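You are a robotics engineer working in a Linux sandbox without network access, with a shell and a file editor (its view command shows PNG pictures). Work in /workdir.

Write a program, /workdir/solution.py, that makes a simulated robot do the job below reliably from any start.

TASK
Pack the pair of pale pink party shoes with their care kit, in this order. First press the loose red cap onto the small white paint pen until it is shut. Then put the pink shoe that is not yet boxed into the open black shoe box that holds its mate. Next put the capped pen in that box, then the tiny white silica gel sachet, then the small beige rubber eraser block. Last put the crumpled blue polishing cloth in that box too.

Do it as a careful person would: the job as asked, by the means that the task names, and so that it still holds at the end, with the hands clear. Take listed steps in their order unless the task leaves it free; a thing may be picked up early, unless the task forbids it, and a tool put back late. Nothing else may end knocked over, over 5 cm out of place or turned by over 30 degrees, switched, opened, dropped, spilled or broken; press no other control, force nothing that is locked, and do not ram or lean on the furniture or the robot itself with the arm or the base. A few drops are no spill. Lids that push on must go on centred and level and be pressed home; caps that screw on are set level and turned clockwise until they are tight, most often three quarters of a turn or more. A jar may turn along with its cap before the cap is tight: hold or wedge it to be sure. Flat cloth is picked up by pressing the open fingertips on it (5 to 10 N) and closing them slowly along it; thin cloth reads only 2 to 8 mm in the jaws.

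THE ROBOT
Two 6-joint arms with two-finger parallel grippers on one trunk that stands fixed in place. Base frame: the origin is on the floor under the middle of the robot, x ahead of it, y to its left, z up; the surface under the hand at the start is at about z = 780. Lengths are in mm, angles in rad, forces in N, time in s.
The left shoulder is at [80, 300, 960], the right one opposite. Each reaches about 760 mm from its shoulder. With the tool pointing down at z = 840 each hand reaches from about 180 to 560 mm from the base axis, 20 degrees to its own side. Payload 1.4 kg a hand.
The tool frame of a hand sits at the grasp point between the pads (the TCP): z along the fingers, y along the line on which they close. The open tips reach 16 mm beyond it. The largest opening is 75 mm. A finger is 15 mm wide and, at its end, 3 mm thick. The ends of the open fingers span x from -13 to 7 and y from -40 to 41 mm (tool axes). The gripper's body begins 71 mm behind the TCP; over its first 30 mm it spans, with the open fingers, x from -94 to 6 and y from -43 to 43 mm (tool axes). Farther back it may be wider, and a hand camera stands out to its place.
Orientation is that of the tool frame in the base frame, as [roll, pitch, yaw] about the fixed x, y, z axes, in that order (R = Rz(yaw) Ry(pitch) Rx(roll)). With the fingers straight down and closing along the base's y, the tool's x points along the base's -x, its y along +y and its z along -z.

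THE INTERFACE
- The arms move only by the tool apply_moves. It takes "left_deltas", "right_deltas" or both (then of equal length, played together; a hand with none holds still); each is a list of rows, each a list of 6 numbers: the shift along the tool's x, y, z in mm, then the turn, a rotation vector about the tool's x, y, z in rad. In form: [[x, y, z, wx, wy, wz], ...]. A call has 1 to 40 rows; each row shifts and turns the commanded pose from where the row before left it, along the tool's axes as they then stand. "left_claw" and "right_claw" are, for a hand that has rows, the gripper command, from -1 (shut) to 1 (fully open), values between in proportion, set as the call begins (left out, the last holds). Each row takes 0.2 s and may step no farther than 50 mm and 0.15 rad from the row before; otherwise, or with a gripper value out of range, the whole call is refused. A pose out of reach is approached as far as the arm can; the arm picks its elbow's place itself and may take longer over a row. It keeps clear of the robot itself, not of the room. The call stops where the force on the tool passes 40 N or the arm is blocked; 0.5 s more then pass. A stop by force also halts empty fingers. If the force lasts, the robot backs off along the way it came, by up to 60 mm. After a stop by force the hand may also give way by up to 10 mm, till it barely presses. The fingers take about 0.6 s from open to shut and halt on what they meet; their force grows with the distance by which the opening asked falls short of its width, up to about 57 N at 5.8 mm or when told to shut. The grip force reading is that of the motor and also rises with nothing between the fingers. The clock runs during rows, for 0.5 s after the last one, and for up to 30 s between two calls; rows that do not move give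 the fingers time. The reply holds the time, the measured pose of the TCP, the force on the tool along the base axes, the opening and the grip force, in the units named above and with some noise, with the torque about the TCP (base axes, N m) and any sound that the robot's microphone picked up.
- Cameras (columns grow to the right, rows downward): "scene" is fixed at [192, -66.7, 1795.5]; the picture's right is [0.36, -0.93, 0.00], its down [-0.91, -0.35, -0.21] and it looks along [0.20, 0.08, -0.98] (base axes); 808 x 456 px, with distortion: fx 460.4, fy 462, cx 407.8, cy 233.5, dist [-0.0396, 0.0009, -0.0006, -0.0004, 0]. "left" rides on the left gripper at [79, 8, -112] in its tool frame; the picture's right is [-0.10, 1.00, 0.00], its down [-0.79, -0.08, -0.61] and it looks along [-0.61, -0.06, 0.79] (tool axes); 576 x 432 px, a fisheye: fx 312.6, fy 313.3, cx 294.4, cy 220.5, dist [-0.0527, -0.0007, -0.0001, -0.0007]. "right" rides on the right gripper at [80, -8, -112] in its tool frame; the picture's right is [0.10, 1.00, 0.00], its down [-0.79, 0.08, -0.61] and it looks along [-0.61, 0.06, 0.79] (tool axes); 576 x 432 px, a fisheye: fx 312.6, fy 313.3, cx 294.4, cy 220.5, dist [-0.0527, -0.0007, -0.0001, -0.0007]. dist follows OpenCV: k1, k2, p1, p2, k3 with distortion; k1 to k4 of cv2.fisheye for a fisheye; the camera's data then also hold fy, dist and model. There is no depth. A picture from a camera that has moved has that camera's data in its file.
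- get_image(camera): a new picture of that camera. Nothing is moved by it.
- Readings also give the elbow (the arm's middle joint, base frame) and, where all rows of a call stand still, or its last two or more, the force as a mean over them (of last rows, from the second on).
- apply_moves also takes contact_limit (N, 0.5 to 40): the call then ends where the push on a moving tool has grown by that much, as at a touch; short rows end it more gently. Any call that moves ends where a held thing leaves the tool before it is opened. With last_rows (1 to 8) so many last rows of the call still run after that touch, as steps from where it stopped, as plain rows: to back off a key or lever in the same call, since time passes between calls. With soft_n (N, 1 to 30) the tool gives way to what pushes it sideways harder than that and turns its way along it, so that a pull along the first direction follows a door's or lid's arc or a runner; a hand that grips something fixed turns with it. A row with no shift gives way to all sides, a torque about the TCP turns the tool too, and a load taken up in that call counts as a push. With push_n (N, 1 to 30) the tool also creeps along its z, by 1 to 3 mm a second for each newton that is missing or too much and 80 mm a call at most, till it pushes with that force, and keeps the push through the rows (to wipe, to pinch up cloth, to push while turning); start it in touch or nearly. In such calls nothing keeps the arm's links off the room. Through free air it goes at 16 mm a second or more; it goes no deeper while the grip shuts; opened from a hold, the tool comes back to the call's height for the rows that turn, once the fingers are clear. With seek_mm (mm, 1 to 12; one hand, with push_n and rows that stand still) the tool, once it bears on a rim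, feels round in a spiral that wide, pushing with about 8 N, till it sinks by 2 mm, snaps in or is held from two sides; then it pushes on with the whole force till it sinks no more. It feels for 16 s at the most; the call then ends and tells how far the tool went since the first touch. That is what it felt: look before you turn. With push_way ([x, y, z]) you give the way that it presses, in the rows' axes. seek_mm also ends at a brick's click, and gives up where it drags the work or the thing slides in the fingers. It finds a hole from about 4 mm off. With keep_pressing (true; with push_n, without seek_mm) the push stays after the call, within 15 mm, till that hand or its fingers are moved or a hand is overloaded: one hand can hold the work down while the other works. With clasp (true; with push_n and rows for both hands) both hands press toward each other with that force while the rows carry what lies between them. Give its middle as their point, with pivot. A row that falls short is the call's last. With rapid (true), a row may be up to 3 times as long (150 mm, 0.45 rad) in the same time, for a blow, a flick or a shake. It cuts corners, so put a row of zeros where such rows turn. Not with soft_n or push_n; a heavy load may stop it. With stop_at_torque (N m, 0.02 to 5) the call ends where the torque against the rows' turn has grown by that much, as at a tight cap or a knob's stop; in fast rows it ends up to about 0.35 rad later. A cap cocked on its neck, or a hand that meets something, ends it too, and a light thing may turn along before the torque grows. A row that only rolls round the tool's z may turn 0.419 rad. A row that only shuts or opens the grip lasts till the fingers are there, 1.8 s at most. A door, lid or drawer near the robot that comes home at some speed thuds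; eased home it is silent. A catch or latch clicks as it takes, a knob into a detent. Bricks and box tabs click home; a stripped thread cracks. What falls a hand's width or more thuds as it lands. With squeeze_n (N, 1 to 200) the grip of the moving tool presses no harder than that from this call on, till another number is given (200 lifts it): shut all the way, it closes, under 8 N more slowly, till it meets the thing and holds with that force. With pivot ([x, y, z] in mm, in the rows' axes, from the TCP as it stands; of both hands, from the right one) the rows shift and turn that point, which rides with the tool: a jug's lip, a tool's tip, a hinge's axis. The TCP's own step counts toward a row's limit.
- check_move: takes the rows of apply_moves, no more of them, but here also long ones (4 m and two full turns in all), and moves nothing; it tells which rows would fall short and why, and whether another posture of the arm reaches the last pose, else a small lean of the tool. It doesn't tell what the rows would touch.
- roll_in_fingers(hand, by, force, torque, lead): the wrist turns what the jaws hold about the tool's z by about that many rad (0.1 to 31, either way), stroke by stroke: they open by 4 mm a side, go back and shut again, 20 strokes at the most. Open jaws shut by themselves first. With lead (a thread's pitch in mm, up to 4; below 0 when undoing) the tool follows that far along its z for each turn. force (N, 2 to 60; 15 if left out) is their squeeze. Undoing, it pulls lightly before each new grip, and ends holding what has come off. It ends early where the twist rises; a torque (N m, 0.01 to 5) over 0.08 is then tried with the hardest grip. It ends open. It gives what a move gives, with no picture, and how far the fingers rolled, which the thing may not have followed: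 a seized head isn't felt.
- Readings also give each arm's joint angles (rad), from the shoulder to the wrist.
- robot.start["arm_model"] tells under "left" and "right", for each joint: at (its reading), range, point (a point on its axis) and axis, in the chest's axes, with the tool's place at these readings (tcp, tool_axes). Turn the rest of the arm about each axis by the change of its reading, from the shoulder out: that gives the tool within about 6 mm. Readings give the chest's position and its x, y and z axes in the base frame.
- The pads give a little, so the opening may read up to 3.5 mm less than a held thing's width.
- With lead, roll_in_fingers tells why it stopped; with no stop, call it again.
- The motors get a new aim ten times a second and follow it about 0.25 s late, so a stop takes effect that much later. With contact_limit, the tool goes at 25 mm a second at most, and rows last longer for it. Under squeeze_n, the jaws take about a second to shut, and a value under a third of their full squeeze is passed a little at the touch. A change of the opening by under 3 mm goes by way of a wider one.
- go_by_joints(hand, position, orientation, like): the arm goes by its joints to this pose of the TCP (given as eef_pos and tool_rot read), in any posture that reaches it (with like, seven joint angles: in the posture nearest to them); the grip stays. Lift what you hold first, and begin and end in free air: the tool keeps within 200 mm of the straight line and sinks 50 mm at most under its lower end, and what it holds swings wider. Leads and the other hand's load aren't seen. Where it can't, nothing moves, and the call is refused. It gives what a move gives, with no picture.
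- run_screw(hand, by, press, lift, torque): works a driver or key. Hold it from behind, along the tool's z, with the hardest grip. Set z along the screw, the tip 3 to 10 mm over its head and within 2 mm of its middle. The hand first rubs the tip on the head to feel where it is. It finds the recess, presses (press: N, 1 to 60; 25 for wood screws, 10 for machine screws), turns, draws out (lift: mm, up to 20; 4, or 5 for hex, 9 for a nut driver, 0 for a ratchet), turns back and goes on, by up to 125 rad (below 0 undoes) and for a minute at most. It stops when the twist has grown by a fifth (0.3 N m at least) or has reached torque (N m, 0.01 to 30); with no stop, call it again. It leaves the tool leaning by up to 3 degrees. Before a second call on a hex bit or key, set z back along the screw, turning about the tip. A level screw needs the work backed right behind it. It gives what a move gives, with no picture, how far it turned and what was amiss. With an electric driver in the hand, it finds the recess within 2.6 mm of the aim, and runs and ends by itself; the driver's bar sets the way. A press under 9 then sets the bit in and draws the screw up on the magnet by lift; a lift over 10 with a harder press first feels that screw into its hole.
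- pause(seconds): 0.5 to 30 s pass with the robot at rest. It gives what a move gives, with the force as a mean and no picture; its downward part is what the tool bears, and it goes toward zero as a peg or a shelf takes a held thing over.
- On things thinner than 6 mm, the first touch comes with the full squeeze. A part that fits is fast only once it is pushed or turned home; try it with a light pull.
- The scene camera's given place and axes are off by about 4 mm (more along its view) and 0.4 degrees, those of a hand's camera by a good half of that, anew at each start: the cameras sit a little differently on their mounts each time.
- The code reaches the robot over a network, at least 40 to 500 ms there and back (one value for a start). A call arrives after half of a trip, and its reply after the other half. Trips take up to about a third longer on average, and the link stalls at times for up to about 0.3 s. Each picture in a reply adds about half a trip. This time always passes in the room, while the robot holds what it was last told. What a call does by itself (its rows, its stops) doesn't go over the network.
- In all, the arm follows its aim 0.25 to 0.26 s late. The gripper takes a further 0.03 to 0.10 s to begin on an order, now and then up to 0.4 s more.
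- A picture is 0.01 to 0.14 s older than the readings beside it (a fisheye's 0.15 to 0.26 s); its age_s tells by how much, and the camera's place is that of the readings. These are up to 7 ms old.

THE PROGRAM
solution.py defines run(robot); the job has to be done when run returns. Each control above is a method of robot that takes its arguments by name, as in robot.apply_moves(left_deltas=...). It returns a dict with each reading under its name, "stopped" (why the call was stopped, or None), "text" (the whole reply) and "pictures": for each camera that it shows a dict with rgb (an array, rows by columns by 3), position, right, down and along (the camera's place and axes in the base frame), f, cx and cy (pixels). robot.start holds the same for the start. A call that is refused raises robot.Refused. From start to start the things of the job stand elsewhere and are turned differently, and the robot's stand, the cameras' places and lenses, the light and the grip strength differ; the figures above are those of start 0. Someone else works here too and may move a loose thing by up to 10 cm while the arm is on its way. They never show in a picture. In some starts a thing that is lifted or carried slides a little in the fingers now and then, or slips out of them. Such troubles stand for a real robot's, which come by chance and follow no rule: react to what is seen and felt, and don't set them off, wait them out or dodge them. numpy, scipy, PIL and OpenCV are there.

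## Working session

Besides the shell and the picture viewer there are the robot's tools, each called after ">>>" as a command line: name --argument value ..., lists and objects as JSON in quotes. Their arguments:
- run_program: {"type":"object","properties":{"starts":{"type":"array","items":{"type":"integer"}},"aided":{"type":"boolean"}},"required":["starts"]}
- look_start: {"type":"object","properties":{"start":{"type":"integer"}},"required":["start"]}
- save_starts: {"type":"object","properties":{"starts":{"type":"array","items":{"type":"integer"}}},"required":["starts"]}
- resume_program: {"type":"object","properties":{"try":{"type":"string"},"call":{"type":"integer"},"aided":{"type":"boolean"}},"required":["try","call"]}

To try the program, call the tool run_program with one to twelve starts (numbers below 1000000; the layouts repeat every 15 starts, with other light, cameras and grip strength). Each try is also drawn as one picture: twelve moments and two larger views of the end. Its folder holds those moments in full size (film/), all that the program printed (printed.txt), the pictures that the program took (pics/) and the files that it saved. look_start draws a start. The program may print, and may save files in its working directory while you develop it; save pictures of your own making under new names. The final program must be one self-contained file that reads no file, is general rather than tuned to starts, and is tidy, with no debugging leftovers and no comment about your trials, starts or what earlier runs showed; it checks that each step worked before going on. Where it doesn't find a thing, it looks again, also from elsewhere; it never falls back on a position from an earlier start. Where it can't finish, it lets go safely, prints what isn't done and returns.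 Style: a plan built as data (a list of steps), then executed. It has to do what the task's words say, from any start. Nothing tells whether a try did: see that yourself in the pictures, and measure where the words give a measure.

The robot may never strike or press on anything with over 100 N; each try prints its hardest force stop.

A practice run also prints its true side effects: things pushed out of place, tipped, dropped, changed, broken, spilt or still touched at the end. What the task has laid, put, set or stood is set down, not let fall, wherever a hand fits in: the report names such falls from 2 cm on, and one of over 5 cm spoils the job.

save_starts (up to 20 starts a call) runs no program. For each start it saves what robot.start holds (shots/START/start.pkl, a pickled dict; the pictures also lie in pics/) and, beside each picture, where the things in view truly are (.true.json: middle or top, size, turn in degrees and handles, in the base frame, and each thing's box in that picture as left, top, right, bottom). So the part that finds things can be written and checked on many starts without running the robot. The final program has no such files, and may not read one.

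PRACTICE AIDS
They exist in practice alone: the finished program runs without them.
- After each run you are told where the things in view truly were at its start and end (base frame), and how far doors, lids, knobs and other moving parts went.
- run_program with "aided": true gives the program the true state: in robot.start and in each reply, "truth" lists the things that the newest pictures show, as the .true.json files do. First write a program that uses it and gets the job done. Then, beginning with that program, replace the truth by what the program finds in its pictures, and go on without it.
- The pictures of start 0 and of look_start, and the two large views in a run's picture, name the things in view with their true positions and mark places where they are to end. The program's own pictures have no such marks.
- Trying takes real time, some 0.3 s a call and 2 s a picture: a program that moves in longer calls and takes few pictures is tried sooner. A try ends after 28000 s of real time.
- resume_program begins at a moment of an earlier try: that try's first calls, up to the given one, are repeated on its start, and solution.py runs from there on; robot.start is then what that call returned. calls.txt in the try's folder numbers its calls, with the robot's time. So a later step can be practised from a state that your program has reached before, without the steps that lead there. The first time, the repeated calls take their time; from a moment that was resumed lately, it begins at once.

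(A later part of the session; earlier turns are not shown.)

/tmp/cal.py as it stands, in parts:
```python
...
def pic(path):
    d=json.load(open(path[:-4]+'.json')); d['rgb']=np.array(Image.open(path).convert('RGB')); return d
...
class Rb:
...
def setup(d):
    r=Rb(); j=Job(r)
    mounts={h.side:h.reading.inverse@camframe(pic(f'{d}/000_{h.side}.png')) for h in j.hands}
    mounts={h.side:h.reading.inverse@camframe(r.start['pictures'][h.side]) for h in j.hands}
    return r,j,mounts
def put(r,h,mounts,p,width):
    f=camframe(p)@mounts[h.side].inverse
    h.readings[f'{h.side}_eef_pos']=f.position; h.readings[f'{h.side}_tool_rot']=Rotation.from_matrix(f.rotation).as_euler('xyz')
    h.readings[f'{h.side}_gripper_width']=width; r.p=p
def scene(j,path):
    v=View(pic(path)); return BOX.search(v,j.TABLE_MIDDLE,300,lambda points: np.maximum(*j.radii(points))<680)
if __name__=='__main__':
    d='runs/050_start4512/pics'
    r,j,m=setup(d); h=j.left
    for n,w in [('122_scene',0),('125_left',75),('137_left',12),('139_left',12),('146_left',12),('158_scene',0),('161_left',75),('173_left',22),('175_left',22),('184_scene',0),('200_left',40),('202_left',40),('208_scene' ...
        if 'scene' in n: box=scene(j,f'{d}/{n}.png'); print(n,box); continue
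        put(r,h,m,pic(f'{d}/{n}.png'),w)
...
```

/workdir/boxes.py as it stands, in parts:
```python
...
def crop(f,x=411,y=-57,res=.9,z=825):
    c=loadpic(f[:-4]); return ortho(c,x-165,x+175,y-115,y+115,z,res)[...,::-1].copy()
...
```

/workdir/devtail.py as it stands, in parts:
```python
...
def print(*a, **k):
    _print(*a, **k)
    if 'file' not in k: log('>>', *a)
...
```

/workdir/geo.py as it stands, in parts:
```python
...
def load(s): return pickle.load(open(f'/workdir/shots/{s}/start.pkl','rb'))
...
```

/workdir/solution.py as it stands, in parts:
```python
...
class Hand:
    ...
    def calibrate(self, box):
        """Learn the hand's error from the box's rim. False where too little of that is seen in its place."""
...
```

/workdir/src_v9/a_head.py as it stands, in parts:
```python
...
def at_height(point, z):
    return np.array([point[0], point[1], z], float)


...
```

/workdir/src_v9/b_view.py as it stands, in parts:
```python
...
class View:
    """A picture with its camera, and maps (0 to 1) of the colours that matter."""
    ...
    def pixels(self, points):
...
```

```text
truly, at the start (base frame, mm): paint pen middle [345.0, 138.0, 786.0], turned -88.0 degrees; right party shoe middle [407.0, -213.0, 834.0], turned -84.0 degrees; open shoe box top [411.0, -57.0, 783.0], turned -92.0 degrees; silica gel sachet middle [549.0, 229.0, 781.0], turned -67.0 degrees; crepe eraser middle [547.0, 154.0, 788.0], turned 103.0 degrees; polishing cloth middle [700.0, -207.0, 788.0], its own corners [[702.0, -128.0, 803.0], [617.0, -239.0, 781.0], [664.0, -252.0, 791.0], [763.0, -201.0, 799.0]], 94% lying open; ankle strap middle [343.0, -242.0, 841.0]; shoe brush middle [372.0, -378.0, 796.0], turned 20.0 degrees; short end of the ankle strap middle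 [307.0, -212.0, 866.0]; pink right shoe ankle chain middle [359.0, -187.0, 827.0], turned to 0.0 degrees (shut -70.0, open 70.0); foam half insole middle [503.0, -296.0, 784.0], its own corners [[454.0, -263.0, 784.0], [434.0, -300.0, 784.0], [555.0, -331.0, 784.0], [569.0, -293.0, 784.0]], 100% lying open; hollow toe form middle [461.0, -207.0, 801.0], turned -84.0 degrees; worn insole middle [398.0, -413.0, 790.0], its own corners [[316.0, -395.0, 793.0], [298.0, -439.0, 790.0], [489.0, -403.0, 791.0], [494.0, -385.0, 786.0]], 100% lying open; suede brush middle [464.0, -436.0, 790.0], turned 16.0 degrees; pink left shoe ankle chain middle [355.0, -119.0, 831.0], turned to 0.0 degrees (shut -70.0, open 70.0); ankle strap middle [336.0, -109.0, 847.0]
truly, at the end (base frame, mm): paint pen middle [411.0, -31.0, 811.0], turned -2.0 degrees; right party shoe middle [411.0, -14.0, 840.0], turned -93.0 degrees; open shoe box top [411.0, -55.0, 783.0], turned -92.0 degrees; silica gel sachet middle [443.0, -21.0, 794.0], turned 178.0 degrees; crepe eraser middle [420.0, -25.0, 829.0], turned 131.0 degrees; polishing cloth middle [489.0, -38.0, 820.0], its own corners [[444.0, -8.0, 847.0], [426.0, -79.0, 822.0], [470.0, -70.0, 815.0], [532.0, 1.0, 803.0]], 66% lying open; lid of the front GOLD EU 36 box middle [339.0, 502.0, 938.0], turned -89.0 degrees; shoe box middle [339.0, 502.0, 910.0], turned -89.0 degrees; shoe box lid middle [335.0, 498.0, 850.0], turned -92.0 degrees; shoe box middle [335.0, 498.0, 822.0], turned -92.0 degrees; worn insole middle [398.0, -413.0, 790.0], its own corners [[316.0, -395.0, 793.0], [298.0, -439.0, 790.0], [489.0, -403.0, 791.0], [494.0, -385.0, 786.0]], 100% lying open; shoe brush middle [372.0, -378.0, 796.0], turned 20.0 degrees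; shoe box lid middle [382.0, -564.0, 850.0], turned -95.0 degrees; shoe box middle [382.0, -564.0, 822.0], turned -95.0 degrees; suede brush middle [464.0, -436.0, 790.0], turned 16.0 degrees; ankle strap middle [338.0, -116.0, 847.0]
truly, parts that move: pink right shoe ankle chain turns from -70 (shut) to 70 (open) degrees: 0 at the start, -70 to 0 on the way, -4.5 at the end; pink left shoe ankle chain turns from -70 (shut) to 70 (open) degrees: 0 at the start, 0 to 0.6 on the way, 0.6 at the end; lighter button slides from 0 (shut) to 4 (open) mm: -0 at the start, -0 to -0 on the way, -0 at the end
Done: press the cap onto the pen
Done: put the shoe into the box
Done: put the pen into the box
Done: put the sachet into the box
Done: put the eraser into the box
Done: put the cloth into the box

start 6012: the program ran to its end; ended at 378 s after 182 calls; force stops 0; side effects: none; picture: runs/053_start6012/film.png
truly, at the start (base frame, mm): paint pen middle [345.0, 138.0, 786.0], turned -88.0 degrees; right party shoe middle [365.0, -221.0, 834.0], turned -103.0 degrees; open shoe box top [411.0, -57.0, 783.0], turned -92.0 degrees; silica gel sachet middle [476.0, 290.0, 781.0], turned 101.0 degrees; crepe eraser middle [518.0, 121.0, 788.0], turned 138.0 degrees; polishing cloth middle [700.0, -207.0, 788.0], its own corners [[702.0, -128.0, 803.0], [617.0, -239.0, 781.0], [664.0, -252.0, 791.0], [763.0, -201.0, 799.0]], 94% lying open; shoe brush middle [372.0, -378.0, 796.0], turned 20.0 degrees; hollow toe form middle [417.0, -233.0, 801.0], turned -103.0 degrees; ankle strap middle [295.0, -227.0, 841.0]; foam half insole middle [503.0, -296.0, 784.0], its own corners [[454.0, -263.0, 784.0], [434.0, -300.0, 784.0], [555.0, -331.0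, 784.0], [569.0, -293.0, 784.0]], 100% lying open; pink right shoe ankle chain middle [328.0, -181.0, 827.0], turned to 0.0 degrees (shut -70.0, open 70.0); worn insole middle [398.0, -413.0, 790.0], its own corners [[316.0, -395.0, 793.0], [298.0, -439.0, 790.0], [489.0, -403.0, 791.0], [494.0, -385.0, 786.0]], 100% lying open; short end of the ankle strap middle [270.0, -186.0, 866.0]; suede brush middle [464.0, -436.0, 790.0], turned 16.0 degrees; pink left shoe ankle chain middle [355.0, -119.0, 831.0], turned to 0.0 degrees (shut -70.0, open 70.0); ankle strap middle [336.0, -109.0, 847.0]
truly, at the end (base frame, mm): paint pen middle [408.0, -34.0, 815.0], turned -3.0 degrees; right party shoe middle [405.0, -23.0, 843.0], turned -90.0 degrees; open shoe box top [412.0, -57.0, 783.0], turned -92.0 degrees; silica gel sachet middle [526.0, -62.0, 787.0], turned 91.0 degrees; crepe eraser middle [524.0, -68.0, 797.0], turned 178.0 degrees; polishing cloth middle [500.0, -44.0, 818.0], its own corners [[453.0, -69.0, 789.0], [454.0, -75.0, 813.0], [504.0, -65.0, 815.0], [514.0, -19.0, 818.0]], 38% lying open; lid of the front GOLD EU 36 box middle [339.0, 502.0, 938.0], turned -89.0 degrees; shoe box middle [339.0, 502.0, 910.0], turned -89.0 degrees; shoe box lid middle [335.0, 498.0, 850.0], turned -92.0 degrees; shoe box middle [335.0, 498.0, 822.0], turned -92.0 degrees; worn insole middle [398.0, -413.0, 790.0], its own corners [[316.0, -395.0, 793.0], [298.0, -439.0, 790.0], [489.0, -403.0, 791.0], [494.0, -385.0, 786.0]], 100% lying open; shoe box lid middle [382.0, -564.0, 850.0], turned -95.0 degrees; shoe brush middle [372.0, -378.0, 796.0], turned 20.0 degrees; shoe box middle [382.0, -564.0, 822.0], turned -95.0 degrees; suede brush middle [464.0,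 -436.0, 790.0], turned 16.0 degrees; ankle strap middle [336.0, -114.0, 847.0]
truly, parts that move: pink right shoe ankle chain turns from -70 (shut) to 70 (open) degrees: 0 at the start, -70 to 0 on the way, -12.2 at the end; pink left shoe ankle chain turns from -70 (shut) to 70 (open) degrees: 0 at the start, 0 to 0.6 on the way, 0.5 at the end
Done: press the cap onto the pen
Done: put the shoe into the box
Done: put the pen into the box
Done: put the sachet into the box
Done: put the eraser into the box
Done: put the cloth into the box

start 6013: the program ran to its end; ended at 393 s after 189 calls; force stops 0; side effects: none; picture: runs/053_start6013/film.png
truly, at the start (base frame, mm): paint pen middle [345.0, 138.0, 786.0], turned -88.0 degrees; right party shoe middle [351.0, -222.0, 834.0], turned -92.0 degrees; open shoe box top [411.0, -57.0, 783.0], turned -92.0 degrees; silica gel sachet middle [344.0, 271.0, 781.0], turned -95.0 degrees; crepe eraser middle [464.0, 98.0, 788.0], turned -57.0 degrees; polishing cloth middle [700.0, -207.0, 788.0], its own corners [[702.0, -128.0, 803.0], [617.0, -239.0, 781.0], [664.0, -252.0, 791.0], [763.0, -201.0, 799.0]], 94% lying open; shoe brush middle [372.0, -378.0, 796.0], turned 20.0 degrees; hollow toe form middle [404.0, -224.0, 801.0], turned -92.0 degrees; ankle strap middle [282.0, -241.0, 841.0]; foam half insole middle [503.0, -296.0, 784.0], its own corners [[454.0, -263.0, 784.0], [434.0, -300.0, 784.0], [555.0, -331.0, 784.0], [569.0, -293.0, 784.0]], 100% lying open; worn insole middle [398.0, -413.0, 790.0], its own corners [[316.0, -395.0, 793.0], [298.0, -439.0, 790.0], [489.0, -403.0, 791.0], [494.0, -385.0, 786.0]], 100% lying open; pink right shoe ankle chain middle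 [307.0, -189.0, 827.0], turned to 0.0 degrees (shut -70.0, open 70.0); short end of the ankle strap middle [250.0, -205.0, 865.0]; suede brush middle [464.0, -436.0, 790.0], turned 16.0 degrees; pink left shoe ankle chain middle [355.0, -119.0, 831.0], turned to 0.0 degrees (shut -70.0, open 70.0); ankle strap middle [336.0, -109.0, 847.0]
truly, at the end (base frame, mm): paint pen middle [417.0, -35.0, 812.0], turned -29.0 degrees; right party shoe middle [417.0, -24.0, 839.0], turned -97.0 degrees; open shoe box top [411.0, -57.0, 783.0], turned -91.0 degrees; silica gel sachet middle [397.0, -95.0, 807.0], turned -138.0 degrees; crepe eraser middle [408.0, -79.0, 821.0], turned -93.0 degrees; polishing cloth middle [415.0, -109.0, 840.0], its own corners [[440.0, -59.0, 826.0], [363.0, -73.0, 827.0], [386.0, -108.0, 854.0], [452.0, -131.0, 825.0]], 40% lying open; lid of the front GOLD EU 36 box middle [339.0, 502.0, 938.0], turned -89.0 degrees; shoe box middle [339.0, 502.0, 910.0], turned -89.0 degrees; shoe box lid middle [335.0, 498.0, 850.0], turned -92.0 degrees; worn insole middle [398.0, -413.0, 790.0], its own corners [[316.0, -395.0, 793.0], [298.0, -439.0, 790.0], [489.0, -403.0, 791.0], [494.0, -385.0, 786.0]], 100% lying open; shoe box middle [335.0, 498.0, 822.0], turned -92.0 degrees; shoe box lid middle [382.0, -564.0, 850.0], turned -95.0 degrees; shoe brush middle [372.0, -378.0, 796.0], turned 20.0 degrees; shoe box middle [382.0, -564.0, 822.0], turned -95.0 degrees; suede brush middle [464.0, -436.0, 790.0], turned 16.0 degrees; ankle strap middle [337.0, -118.0, 846.0]
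truly, parts that move: pink right shoe ankle chain turns from -70 (shut) to 70 (open) degrees: 0 at the start, -70 to 0 on the way, -1 at the end; pink left shoe ankle chain turns from -70 (shut) to 70 (open) degrees: 0 at the start, 0 to 1.2 on the way, 0.8 at the end
Done: press the cap onto the pen
Done: put the shoe into the box
Done: put the pen into the box
Done: put the sachet into the box
Done: put the eraser into the box
Done: put the cloth into the box

start 6014: the program ran to its end; ended at 471 s after 188 calls; force stops 0; side effects: none; picture: runs/053_start6014/film.png
truly, at the start (base frame, mm): paint pen middle [345.0, 138.0, 786.0], turned -88.0 degrees; right party shoe middle [365.0, -221.0, 834.0], turned -103.0 degrees; open shoe box top [411.0, -57.0, 783.0], turned -92.0 degrees; silica gel sachet middle [517.0, 333.0, 781.0], turned 97.0 degrees; crepe eraser middle [443.0, 103.0, 788.0], turned -49.0 degrees; polishing cloth middle [700.0, -207.0, 788.0], its own corners [[702.0, -128.0, 803.0], [617.0, -239.0, 781.0], [664.0, -252.0, 791.0], [763.0, -201.0, 799.0]], 94% lying open; hollow toe form middle [417.0, -233.0, 801.0], turned -103.0 degrees; shoe brush middle [372.0, -378.0, 796.0], turned 20.0 degrees; ankle strap middle [295.0, -227.0, 841.0]; foam half insole middle [503.0, -296.0, 784.0], its own corners [[454.0, -263.0, 784.0], [434.0, -300.0, 784.0], [555.0, -331.0, 784.0], [569.0, -293.0, 784.0]], 100% lying open; pink right shoe ankle chain middle [328.0, -181.0, 827.0], turned to 0.0 degrees (shut -70.0, open 70.0); worn insole middle [398.0, -413.0, 790.0], its own corners [[316.0, -395.0, 793.0], [298.0, -439.0, 790.0], [489.0, -403.0, 791.0], [494.0, -385.0, 786.0]], 100% lying open; short end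 of the ankle strap middle [270.0, -186.0, 866.0]; suede brush middle [464.0, -436.0, 790.0], turned 16.0 degrees; pink left shoe ankle chain middle [355.0, -119.0, 831.0], turned to 0.0 degrees (shut -70.0, open 70.0); ankle strap middle [336.0, -109.0, 847.0]
truly, at the end (base frame, mm): paint pen middle [408.0, -45.0, 808.0], turned -15.0 degrees; right party shoe middle [412.0, -18.0, 839.0], turned -97.0 degrees; open shoe box top [411.0, -57.0, 783.0], turned -92.0 degrees; silica gel sachet middle [507.0, -68.0, 788.0], turned -8.0 degrees; crepe eraser middle [512.0, -77.0, 798.0], turned -42.0 degrees; polishing cloth middle [424.0, -27.0, 827.0], its own corners [[367.0, 11.0, 831.0], [379.0, -89.0, 813.0], [419.0, -63.0, 824.0], [456.0, 24.0, 830.0]], 66% lying open; lid of the front GOLD EU 36 box middle [339.0, 502.0, 938.0], turned -89.0 degrees; shoe box middle [339.0, 502.0, 910.0], turned -89.0 degrees; shoe box lid middle [335.0, 498.0, 850.0], turned -92.0 degrees; shoe box middle [335.0, 498.0, 822.0], turned -92.0 degrees; worn insole middle [398.0, -413.0, 790.0], its own corners [[316.0, -395.0, 793.0], [298.0, -439.0, 790.0], [489.0, -403.0, 791.0], [494.0, -385.0, 786.0]], 100% lying open; shoe box lid middle [382.0, -564.0, 850.0], turned -95.0 degrees; shoe brush middle [372.0, -378.0, 796.0], turned 20.0 degrees; shoe box middle [382.0, -564.0, 822.0], turned -95.0 degrees; suede brush middle [464.0, -436.0, 790.0], turned 16.0 degrees; ankle strap middle [332.0, -115.0, 847.0]
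truly, parts that move: pink right shoe ankle chain turns from -70 (shut) to 70 (open) degrees: 0 at the start, -70 to 4.6 on the way, -1.6 at the end; pink left shoe ankle chain turns from -70 (shut) to 70 (open) degrees: 0 at the start, 0 to 0.8 on the way, 0.3 at the end
Done: press the cap onto the pen
Done: put the shoe into the box
Done: put the pen into the box
Done: put the sachet into the box
Done: put the eraser into the box
Done: put the cloth into the box

start 6000: the program ran to its end; ended at 419 s after 188 calls; force stops 0; side effects: none; picture: runs/053_start6000/film.png
truly, at the start (base frame, mm): paint pen middle [345.0, 188.0, 786.0], turned -88.0 degrees; right party shoe middle [340.0, -188.0, 834.0], turned 95.0 degrees; open shoe box top [411.0, -7.0, 783.0], turned -92.0 degrees; silica gel sachet middle [542.0, 241.0, 781.0], turned 73.0 degrees; crepe eraser middle [508.0, 179.0, 788.0], turned -18.0 degrees; polishing cloth middle [700.0, -157.0, 788.0], its own corners [[702.0, -78.0, 803.0], [617.0, -189.0, 781.0], [664.0, -202.0, 791.0], [763.0, -151.0, 799.0]], 94% lying open; shoe brush middle [372.0, -328.0, 796.0], turned 20.0 degrees; pink right shoe ankle chain middle [387.0, -215.0, 827.0], turned to 0.0 degrees (shut -70.0, open 70.0); worn insole middle [398.0, -363.0, 790.0], its own corners [[316.0, -345.0, 793.0], [298.0, -389.0, 790.0], [489.0, -353.0, 791.0], [494.0, -335.0, 786.0]], 100% lying open; short end of the ankle strap middle [441.0, -189.0, 865.0]; ankle strap middle [404.0, -161.0, 841.0]; suede brush middle [464.0, -386.0, 790.0], turned 16.0 degrees; foam half insole middle [503.0, -246.0, 784.0], its own corners [[454.0, -213.0, 784.0], [434.0, -250.0, 784.0], [555.0, -281.0, 784.0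], [569.0, -243.0, 784.0]], 100% lying open; hollow toe form middle [286.0, -193.0, 801.0], turned 95.0 degrees; pen cap middle [310.0, 171.0, 796.0], turned -90.0 degrees; shoe box lid middle [382.0, -514.0, 850.0], turned -95.0 degrees
truly, at the end (base frame, mm): paint pen middle [408.0, 9.0, 814.0], turned 118.0 degrees; right party shoe middle [412.0, 12.0, 842.0], turned 87.0 degrees; open shoe box top [409.0, -11.0, 783.0], turned -92.0 degrees; silica gel sachet middle [404.0, -56.0, 811.0], turned 31.0 degrees; crepe eraser middle [405.0, -16.0, 827.0], turned -61.0 degrees; polishing cloth middle [411.0, 3.0, 840.0], its own corners [[413.0, 68.0, 834.0], [341.0, -20.0, 838.0], [383.0, -13.0, 849.0], [441.0, 15.0, 823.0]], 50% lying open; lid of the front GOLD EU 36 box middle [339.0, 552.0, 938.0], turned -89.0 degrees; shoe box middle [339.0, 552.0, 910.0], turned -89.0 degrees; shoe box lid middle [382.0, -514.0, 850.0], turned -95.0 degrees; shoe box lid middle [335.0, 548.0, 850.0], turned -92.0 degrees; worn insole middle [398.0, -363.0, 790.0], its own corners [[316.0, -345.0, 793.0], [298.0, -389.0, 790.0], [489.0, -353.0, 791.0], [494.0, -335.0, 786.0]], 100% lying open; shoe brush middle [372.0, -328.0, 796.0], turned 20.0 degrees; shoe box middle [382.0, -514.0, 822.0], turned -95.0 degrees; shoe box middle [335.0, 548.0, 822.0], turned -92.0 degrees; suede brush middle [464.0, -386.0, 790.0], turned 16.0 degrees; foam half insole middle [503.0, -246.0, 784.0], its own corners [[454.0, -213.0, 784.0], [434.0, -250.0, 784.0], [555.0, -281.0, 784.0], [569.0, -243.0, 784.0]], 100% lying open
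truly, parts that move: pink right shoe ankle chain turns from -70 (shut) to 70 (open) degrees: 0 at the start, -70 to 55 on the way, 25 at the end; pink left shoe ankle chain turns from -70 (shut) to 70 (open) degrees: 0 at the start, -1.7 to 0.9 on the way, -0.8 at the end
Done: press the cap onto the pen
Done: put the shoe into the box
Done: put the pen into the box
Done: put the sachet into the box
Done: put the eraser into the box
Done: put the cloth into the box

start 6001: the program ran to its end; ended at 431 s after 191 calls; force stops 0; side effects: none; picture: runs/053_start6001/film.png
truly, at the start (base frame, mm): paint pen middle [345.0, 138.0, 786.0], turned -88.0 degrees; right party shoe middle [365.0, -221.0, 834.0], turned -103.0 degrees; open shoe box top [411.0, -57.0, 783.0], turned -92.0 degrees; silica gel sachet middle [495.0, 233.0, 781.0], turned -103.0 degrees; crepe eraser middle [462.0, 158.0, 788.0], turned -18.0 degrees; polishing cloth middle [700.0, -207.0, 788.0], its own corners [[702.0, -128.0, 803.0], [617.0, -239.0, 781.0], [664.0, -252.0, 791.0], [763.0, -201.0, 799.0]], 94% lying open; shoe brush middle [372.0, -378.0, 796.0], turned 20.0 degrees; hollow toe form middle [417.0, -233.0, 801.0], turned -103.0 degrees; ankle strap middle [295.0, -227.0, 841.0]; foam half insole middle [503.0, -296.0, 784.0], its own corners [[454.0, -263.0, 784.0], [434.0, -300.0, 784.0], [555.0, -331.0, 784.0], [569.0, -293.0, 784.0]], 100% lying open; pink right shoe ankle chain middle [328.0, -181.0, 827.0], turned to 0.0 degrees (shut -70.0, open 70.0); worn insole middle [398.0, -413.0, 790.0], its own corners [[316.0, -395.0, 793.0], [298.0, -439.0, 790.0], [489.0, -403.0, 791.0], [494.0, -385.0, 786.0]], 100% lying open; short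 end of the ankle strap middle [270.0, -186.0, 866.0]; suede brush middle [464.0, -436.0, 790.0], turned 16.0 degrees; pink left shoe ankle chain middle [355.0, -119.0, 831.0], turned to 0.0 degrees (shut -70.0, open 70.0); ankle strap middle [336.0, -109.0, 847.0]
truly, at the end (base frame, mm): paint pen middle [419.0, -33.0, 811.0], turned -8.0 degrees; right party shoe middle [420.0, -17.0, 840.0], turned -94.0 degrees; open shoe box top [411.0, -57.0, 783.0], turned -92.0 degrees; silica gel sachet middle [520.0, -77.0, 791.0], turned -79.0 degrees; crepe eraser middle [420.0, -9.0, 828.0], turned -45.0 degrees; polishing cloth middle [428.0, -69.0, 830.0], its own corners [[394.0, -96.0, 812.0], [424.0, -118.0, 809.0], [416.0, -83.0, 843.0], [432.0, -35.0, 837.0]], 29% lying open; lid of the front GOLD EU 36 box middle [339.0, 502.0, 938.0], turned -89.0 degrees; shoe box middle [339.0, 502.0, 910.0], turned -89.0 degrees; shoe box lid middle [335.0, 498.0, 850.0], turned -92.0 degrees; shoe box middle [335.0, 498.0, 822.0], turned -92.0 degrees; worn insole middle [398.0, -413.0, 790.0], its own corners [[316.0, -395.0, 793.0], [298.0, -439.0, 790.0], [489.0, -403.0, 791.0], [494.0, -385.0, 786.0]], 100% lying open; shoe box lid middle [382.0, -564.0, 850.0], turned -95.0 degrees; shoe brush middle [372.0, -378.0, 796.0], turned 20.0 degrees; shoe box middle [382.0, -564.0, 822.0], turned -95.0 degrees; suede brush middle [464.0, -436.0, 790.0], turned 16.0 degrees; foam half insole middle [503.0, -296.0, 784.0], its own corners [[454.0, -263.0, 784.0], [434.0, -300.0, 784.0], [555.0, -331.0, 784.0], [569.0, -293.0, 784.0]], 100% lying open
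truly, parts that move: pink right shoe ankle chain turns from -70 (shut) to 70 (open) degrees: 0 at the start, -70 to 0 on the way, -3.2 at the end; pink left shoe ankle chain turns from -70 (shut) to 70 (open) degrees: 0 at the start, -0.1 to 1.2 on the way, 1.1 at the end; lighter button slides from 0 (shut) to 4 (open) mm: -0 at the start, -0 to -0 on the way, -0 at the end
Done: press the cap onto the pen
Done: put the shoe into the box
Done: put the pen into the box
Done: put the sachet into the box
Done: put the eraser into the box
Done: put the cloth into the box

start 6002: the program ran to its end; ended at 462 s after 193 calls; force stops 0; side effects: none; picture: runs/053_start6002/film.png
truly, at the start (base frame, mm): paint pen middle [395.0, 138.0, 786.0], turned -88.0 degrees; right party shoe middle [415.0, -221.0, 834.0], turned -103.0 degrees; open shoe box top [461.0, -57.0, 783.0], turned -92.0 degrees; silica gel sachet middle [571.0, 245.0, 781.0], turned 101.0 degrees; crepe eraser middle [559.0, 140.0, 788.0], turned 178.0 degrees; polishing cloth middle [750.0, -207.0, 788.0], its own corners [[752.0, -128.0, 803.0], [667.0, -239.0, 781.0], [714.0, -252.0, 791.0], [813.0, -201.0, 799.0]], 94% lying open; ankle strap middle [345.0, -227.0, 841.0]; shoe brush middle [422.0, -378.0, 796.0], turned 20.0 degrees; hollow toe form middle [467.0, -233.0, 801.0], turned -103.0 degrees; pink right shoe ankle chain middle [378.0, -181.0, 827.0], turned to 0.0 degrees (shut -70.0, open 70.0); short end of the ankle strap middle [320.0, -186.0, 866.0]; worn insole middle [448.0, -413.0, 790.0], its own corners [[366.0, -395.0, 793.0], [348.0, -439.0, 790.0], [539.0, -403.0, 791.0], [544.0, -385.0, 786.0]], 100% lying open; foam half insole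 middle [553.0, -296.0, 784.0], its own corners [[504.0, -263.0, 784.0], [484.0, -300.0, 784.0], [605.0, -331.0, 784.0], [619.0, -293.0, 784.0]], 100% lying open; pink left shoe ankle chain middle [405.0, -119.0, 831.0], turned to 0.0 degrees (shut -70.0, open 70.0); ankle strap middle [386.0, -109.0, 847.0]; pen cap middle [360.0, 121.0, 796.0], turned -90.0 degrees
truly, at the end (base frame, mm): paint pen middle [458.0, -75.0, 808.0], turned -178.0 degrees; right party shoe middle [464.0, -21.0, 840.0], turned -94.0 degrees; open shoe box top [461.0, -57.0, 783.0], turned -92.0 degrees; silica gel sachet middle [478.0, -48.0, 812.0], turned 18.0 degrees; crepe eraser middle [466.0, -91.0, 824.0], turned 108.0 degrees; polishing cloth middle [552.0, -52.0, 820.0], its own corners [[506.0, -69.0, 798.0], [512.0, -86.0, 820.0], [545.0, -70.0, 846.0], [567.0, -26.0, 814.0]], 27% lying open; lid of the front GOLD EU 36 box middle [389.0, 502.0, 938.0], turned -89.0 degrees; shoe box middle [389.0, 502.0, 910.0], turned -89.0 degrees; shoe box lid middle [385.0, 498.0, 850.0], turned -92.0 degrees; shoe box middle [385.0, 498.0, 822.0], turned -92.0 degrees; worn insole middle [448.0, -413.0, 790.0], its own corners [[366.0, -395.0, 793.0], [348.0, -439.0, 790.0], [539.0, -403.0, 791.0], [544.0, -385.0, 786.0]], 100% lying open; shoe box lid middle [432.0, -564.0, 850.0], turned -95.0 degrees; shoe brush middle [422.0, -378.0, 796.0], turned 20.0 degrees; shoe box middle [432.0, -564.0, 822.0], turned -95.0 degrees; ankle strap middle [386.0, -117.0, 846.0]; suede brush middle [514.0, -436.0, 790.0], turned 16.0 degrees
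truly, parts that move: pink right shoe ankle chain turns from -70 (shut) to 70 (open) degrees: 0 at the start, -70 to 0 on the way, -5.6 at the end; pink left shoe ankle chain turns from -70 (shut) to 70 (open) degrees: 0 at the start, 0 to 2.1 on the way, 2.1 at the end
press the cap onto the pen: the pen is not where it was seen
Done: press the cap onto the pen
Done: put the shoe into the box
Done: put the pen into the box
Done: put the sachet into the box
Done: put the eraser into the box
Done: put the cloth into the box

start 6003: the program ran to its end; ended at 389 s after 187 calls; force stops 0; side effects: none; picture: runs/053_start6003/film.png
truly, at the start (base frame, mm): paint pen middle [345.0, 138.0, 786.0], turned -88.0 degrees; right party shoe middle [340.0, -239.0, 834.0], turned 89.0 degrees; open shoe box top [411.0, -57.0, 783.0], turned -92.0 degrees; silica gel sachet middle [571.0, 179.0, 781.0], turned -51.0 degrees; crepe eraser middle [521.0, 106.0, 788.0], turned -49.0 degrees; polishing cloth middle [700.0, -207.0, 788.0], its own corners [[702.0, -128.0, 803.0], [617.0, -239.0, 781.0], [664.0, -252.0, 791.0], [763.0, -201.0, 799.0]], 94% lying open; pink right shoe ankle chain middle [384.0, -271.0, 827.0], turned to 0.0 degrees (shut -70.0, open 70.0); short end of the ankle strap middle [440.0, -253.0, 866.0]; ankle strap middle [407.0, -218.0, 841.0]; shoe brush middle [372.0, -378.0, 796.0], turned 20.0 degrees; foam half insole middle [503.0, -296.0, 784.0], its own corners [[454.0, -263.0, 784.0], [434.0, -300.0, 784.0], [555.0, -331.0, 784.0], [569.0, -293.0, 784.0]], 100% lying open; worn insole middle [398.0, -413.0, 790.0], its own corners [[316.0, -395.0, 793.0], [298.0, -439.0, 790.0], [489.0, -403.0, 791.0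], [494.0, -385.0, 786.0]], 100% lying open; hollow toe form middle [286.0, -238.0, 801.0], turned 89.0 degrees; suede brush middle [464.0, -436.0, 790.0], turned 16.0 degrees; pink left shoe ankle chain middle [355.0, -119.0, 831.0], turned to 0.0 degrees (shut -70.0, open 70.0); ankle strap middle [336.0, -109.0, 847.0]
truly, at the end (base frame, mm): paint pen middle [413.0, -48.0, 812.0], turned 165.0 degrees; right party shoe middle [418.0, -36.0, 841.0], turned 85.0 degrees; open shoe box top [411.0, -57.0, 783.0], turned -92.0 degrees; silica gel sachet middle [296.0, -10.0, 796.0], turned 112.0 degrees; crepe eraser middle [350.0, -16.0, 833.0], turned -74.0 degrees; polishing cloth middle [427.0, -49.0, 831.0], its own corners [[388.0, -10.0, 832.0], [398.0, -115.0, 809.0], [410.0, -76.0, 831.0], [474.0, -15.0, 846.0]], 57% lying open; worn insole middle [398.0, -413.0, 790.0], its own corners [[316.0, -395.0, 793.0], [298.0, -439.0, 790.0], [489.0, -403.0, 791.0], [494.0, -385.0, 786.0]], 100% lying open; shoe box lid middle [382.0, -564.0, 850.0], turned -95.0 degrees; shoe brush middle [372.0, -378.0, 796.0], turned 20.0 degrees; shoe box middle [382.0, -564.0, 822.0], turned -95.0 degrees; suede brush middle [464.0, -436.0, 790.0], turned 16.0 degrees; foam half insole middle [503.0, -296.0, 784.0], its own corners [[454.0, -263.0, 784.0], [434.0, -300.0, 784.0], [555.0, -331.0, 784.0], [569.0, -293.0, 784.0]], 100% lying open; ankle strap middle [340.0, -110.0, 847.0]; pink left shoe ankle chain middle [359.0, -121.0, 831.0], turned to -2.3 degrees (shut -70.0, open 70.0); short end of the ankle strap middle [311.0, -70.0, 870.0]; left party shoe middle [408.0, -98.0, 838.0], turned -99.0 degrees
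truly, parts that move: pink right shoe ankle chain turns from -70 (shut) to 70 (open) degrees: 0 at the start, -70 to 2.3 on the way, 0.7 at the end; pink left shoe ankle chain turns from -70 (shut) to 70 (open) degrees: 0 at the start, -3.5 to 0 on the way, -2.3 at the end; lighter button slides from 0 (shut) to 4 (open) mm: -0 at the start, -0 to -0 on the way, -0 at the end
Done: press the cap onto the pen
Done: put the shoe into the box
Done: put the pen into the box
Done: put the sachet into the box
Done: put the eraser into the box
Done: put the cloth into the box

start 6005: the program ran to its end; ended at 482 s after 205 calls; force stops 0; side effects: none; picture: runs/053_start6005/film.png
truly, at the start (base frame, mm): paint pen middle [345.0, 188.0, 786.0], turned -88.0 degrees; right party shoe middle [350.0, -193.0, 834.0], turned 92.0 degrees; open shoe box top [411.0, -7.0, 783.0], turned -92.0 degrees; silica gel sachet middle [573.0, 326.0, 781.0], turned -2.0 degrees; crepe eraser middle [447.0, 190.0, 788.0], turned 50.0 degrees; polishing cloth middle [700.0, -157.0, 788.0], its own corners [[702.0, -78.0, 803.0], [617.0, -189.0, 781.0], [664.0, -202.0, 791.0], [763.0, -151.0, 799.0]], 94% lying open; shoe brush middle [372.0, -328.0, 796.0], turned 20.0 degrees; pink right shoe ankle chain middle [395.0, -222.0, 827.0], turned to 0.0 degrees (shut -70.0, open 70.0); short end of the ankle strap middle [450.0, -202.0, 865.0]; worn insole middle [398.0, -363.0, 790.0], its own corners [[316.0, -345.0, 793.0], [298.0, -389.0, 790.0], [489.0, -353.0, 791.0], [494.0, -335.0, 786.0]], 100% lying open; ankle strap middle [416.0, -169.0, 841.0]; suede brush middle [464.0, -386.0, 790.0], turned 16.0 degrees; foam half insole middle [503.0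, -246.0, 784.0], its own corners [[454.0, -213.0, 784.0], [434.0, -250.0, 784.0], [555.0, -281.0, 784.0], [569.0, -243.0, 784.0]], 100% lying open; hollow toe form middle [296.0, -195.0, 801.0], turned 92.0 degrees; pen cap middle [310.0, 171.0, 796.0], turned -90.0 degrees; shoe box lid middle [382.0, -514.0, 850.0], turned -95.0 degrees
truly, at the end (base frame, mm): paint pen middle [400.0, -23.0, 809.0], turned 8.0 degrees; right party shoe middle [406.0, 12.0, 841.0], turned 86.0 degrees; open shoe box top [411.0, -7.0, 783.0], turned -92.0 degrees; silica gel sachet middle [412.0, -3.0, 818.0], turned -18.0 degrees; crepe eraser middle [409.0, -37.0, 827.0], turned 48.0 degrees; polishing cloth middle [350.0, 16.0, 833.0], its own corners [[366.0, -14.0, 822.0], [420.0, 10.0, 821.0], [380.0, 20.0, 839.0], [292.0, 26.0, 832.0]], 60% lying open; lid of the front GOLD EU 36 box middle [339.0, 552.0, 938.0], turned -89.0 degrees; shoe box middle [339.0, 552.0, 910.0], turned -89.0 degrees; shoe box lid middle [382.0, -514.0, 850.0], turned -95.0 degrees; shoe box lid middle [335.0, 548.0, 850.0], turned -92.0 degrees; worn insole middle [398.0, -363.0, 790.0], its own corners [[316.0, -345.0, 793.0], [298.0, -389.0, 790.0], [489.0, -353.0, 791.0], [494.0, -335.0, 786.0]], 100% lying open; shoe box middle [382.0, -514.0, 822.0], turned -95.0 degrees; shoe brush middle [372.0, -328.0, 796.0], turned 20.0 degrees; shoe box middle [335.0, 548.0, 822.0], turned -92.0 degrees; suede brush middle [464.0, -386.0, 790.0], turned 16.0 degrees; foam half insole middle [503.0, -246.0, 784.0], its own corners [[454.0, -213.0, 784.0], [434.0, -250.0, 784.0], [555.0, -281.0, 784.0], [569.0, -243.0, 784.0]], 100% lying open
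truly, parts that move: pink right shoe ankle chain turns from -70 (shut) to 70 (open) degrees: 0 at the start, -70 to 21 on the way, 2.8 at the end; pink left shoe ankle chain turns from -70 (shut) to 70 (open) degrees: 0 at the start, 0 to 0.4 on the way, 0.4 at the end; lighter button slides from 0 (shut) to 4 (open) mm: -0 at the start, -0 to -0 on the way, -0 at the end
Done: press the cap onto the pen
Done: put the shoe into the box
Done: put the pen into the box
Done: put the sachet into the box
put the eraser into the box: the eraser is not where it was seen
Done: put the eraser into the box
Done: put the cloth into the box
```

```bash
cd /workdir; cat > /tmp/mont.py <<'EOF'
import sys,os; sys.path.insert(0,'/tmp')
from cal import *
run=sys.argv[1]; tiles=[]; pens=[]
for d in sorted(glob.glob(f'runs/{run}_*/pics')):
    st=d.split('start')[1].split('/')[0]; r,j,m=setup(d)
    sc=sorted(glob.glob(d+'/*scene.png')); p=pic(sc[-1]); v=View(p); box=scene(j,sc[-1])
    c=v.pixels(at_height(box.xy,830)).astype(int)
    t=Image.fromarray(p['rgb']).crop((c[0]-85,c[1]-90,c[0]+85,c[1]+90)).resize((340,360),Image.LANCZOS); ImageDraw.Draw(t).text((3,3),st,fill='yellow'); tiles.append(t)
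    # capped pen: the second left picture after the survey that follows the shoe
    fs=sorted(glob.glob(d+'/*.png')); best=None
    for i,f in enumerate(fs):
        if 'left' in f and i>2 and 'scene' in fs[i-2] and 'left' in fs[i-1] and int(os.path.basename(f)[:3])>90:
            best=f; break
    t=Image.open(best).crop((188,60,388,260)).resize((340,340),Image.LANCZOS); ImageDraw.Draw(t).text((3,3),st+' '+os.path.basename(best),fill='yellow'); pens.append(t)
for name,ts in (('ends',tiles),('pens',pens)):
    w,h=ts[0].size; M=Image.new('RGB',(4*w,3*h))
    for i,t in enumerate(ts): M.paste(t,(i%4*w,i//4*h))
    M.save(f'/tmp/{name}_{run}.png')
EOF
python3 /tmp/mont.py 053
```

```text
(no output)
```

View /tmp/ends_053.png

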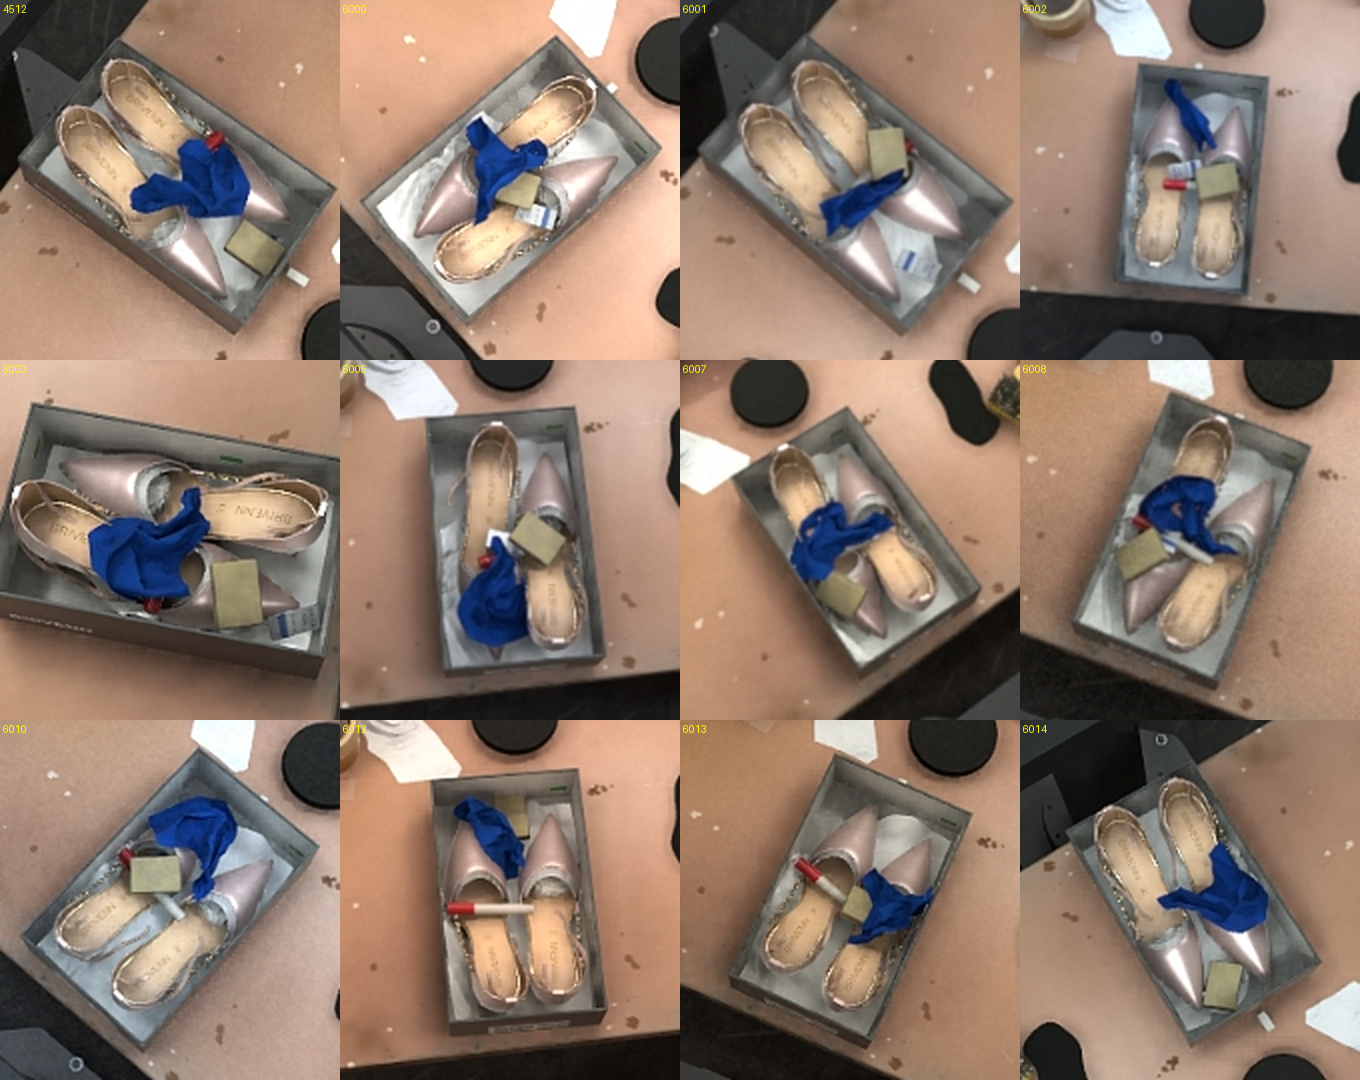

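View /tmp/pens_053.png

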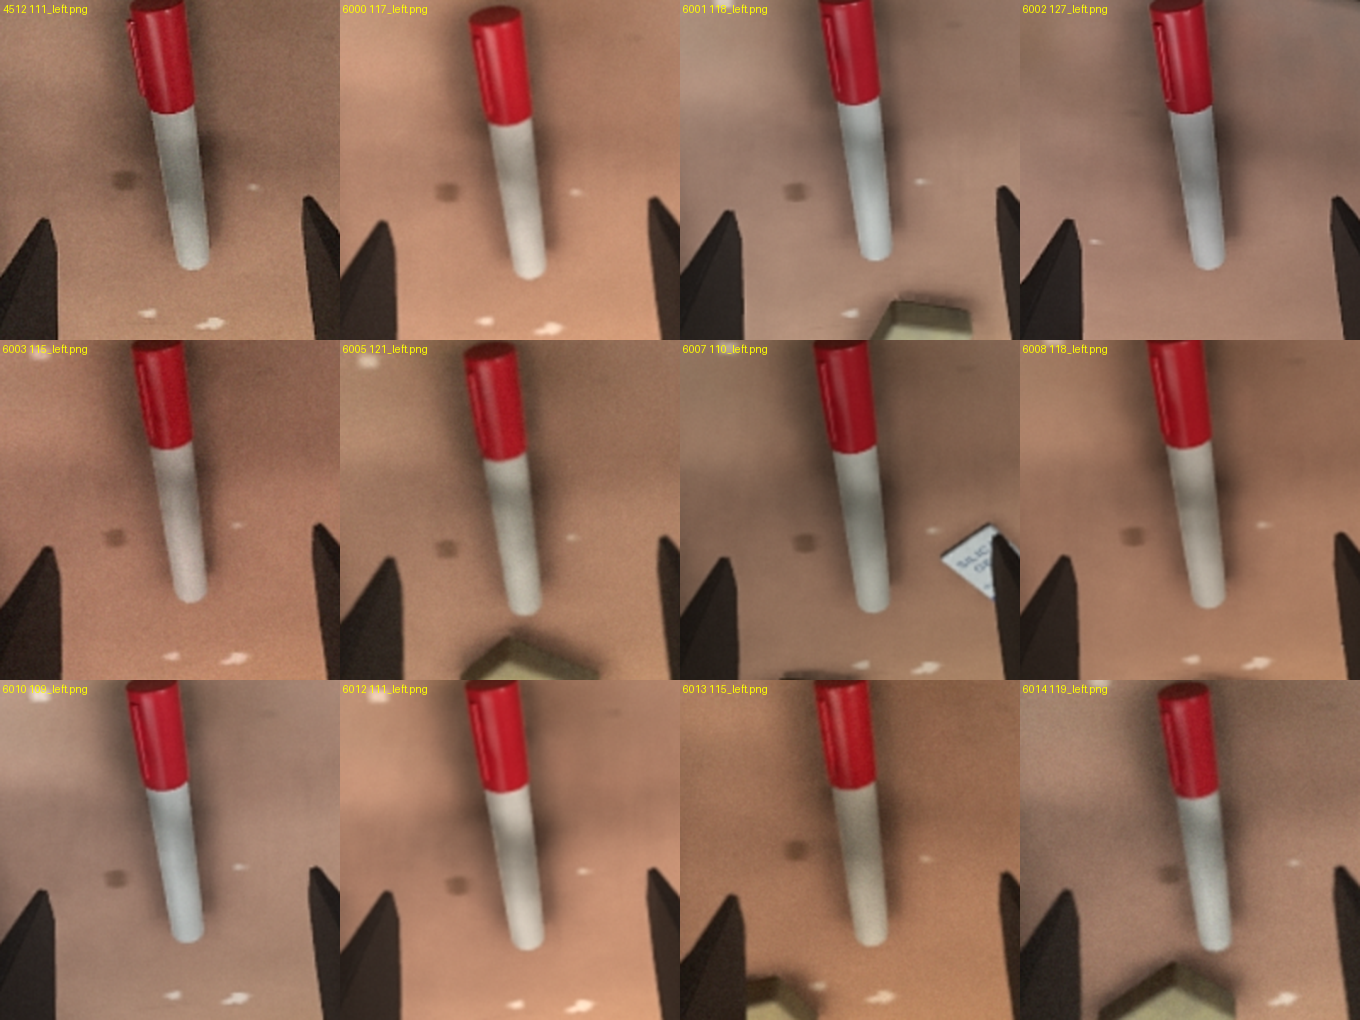

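```bash
cd /workdir; cat > /tmp/cal10.py <<'EOF'
import sys; sys.path.insert(0,'/tmp')
from cal import *
Rb.start=pickle.load(open('shots/4512/start.pkl','rb')); d='runs/050_start4512/pics'
r,j,m=setup(d); h=j.left
for n,w in [('031_scene',0),('047_left',75),('122_scene',0),('137_left',12),('139_left',12),('146_left',12),('158_scene',0),('173_left',22),('175_left',22),('184_scene',0),('200_left',40),('202_left',40),('recover',0),('208_scene',0),('210_left',40)]:
    if n=='recover': h.calibrated=False; print(n); continue
    if 'scene' in n: box=scene(j,f'{d}/{n}.png'); continue
    put(r,h,m,pic(f'{d}/{n}.png'),w); print(n,h.calibrate(box),h.error)
EOF
python3 /tmp/cal10.py | tail -5; cmp solution.py sol_051.py && echo same
```

```text
175_left True [-19.276   5.386  -8.432   0.061   0.032  -0.063]
200_left False [-19.276   5.386  -8.432   0.061   0.032  -0.063]
202_left False [-19.276   5.386  -8.432   0.061   0.032  -0.063]
recover
210_left True [-16.77    1.187   0.006   0.047   0.043  -0.067]
same
```

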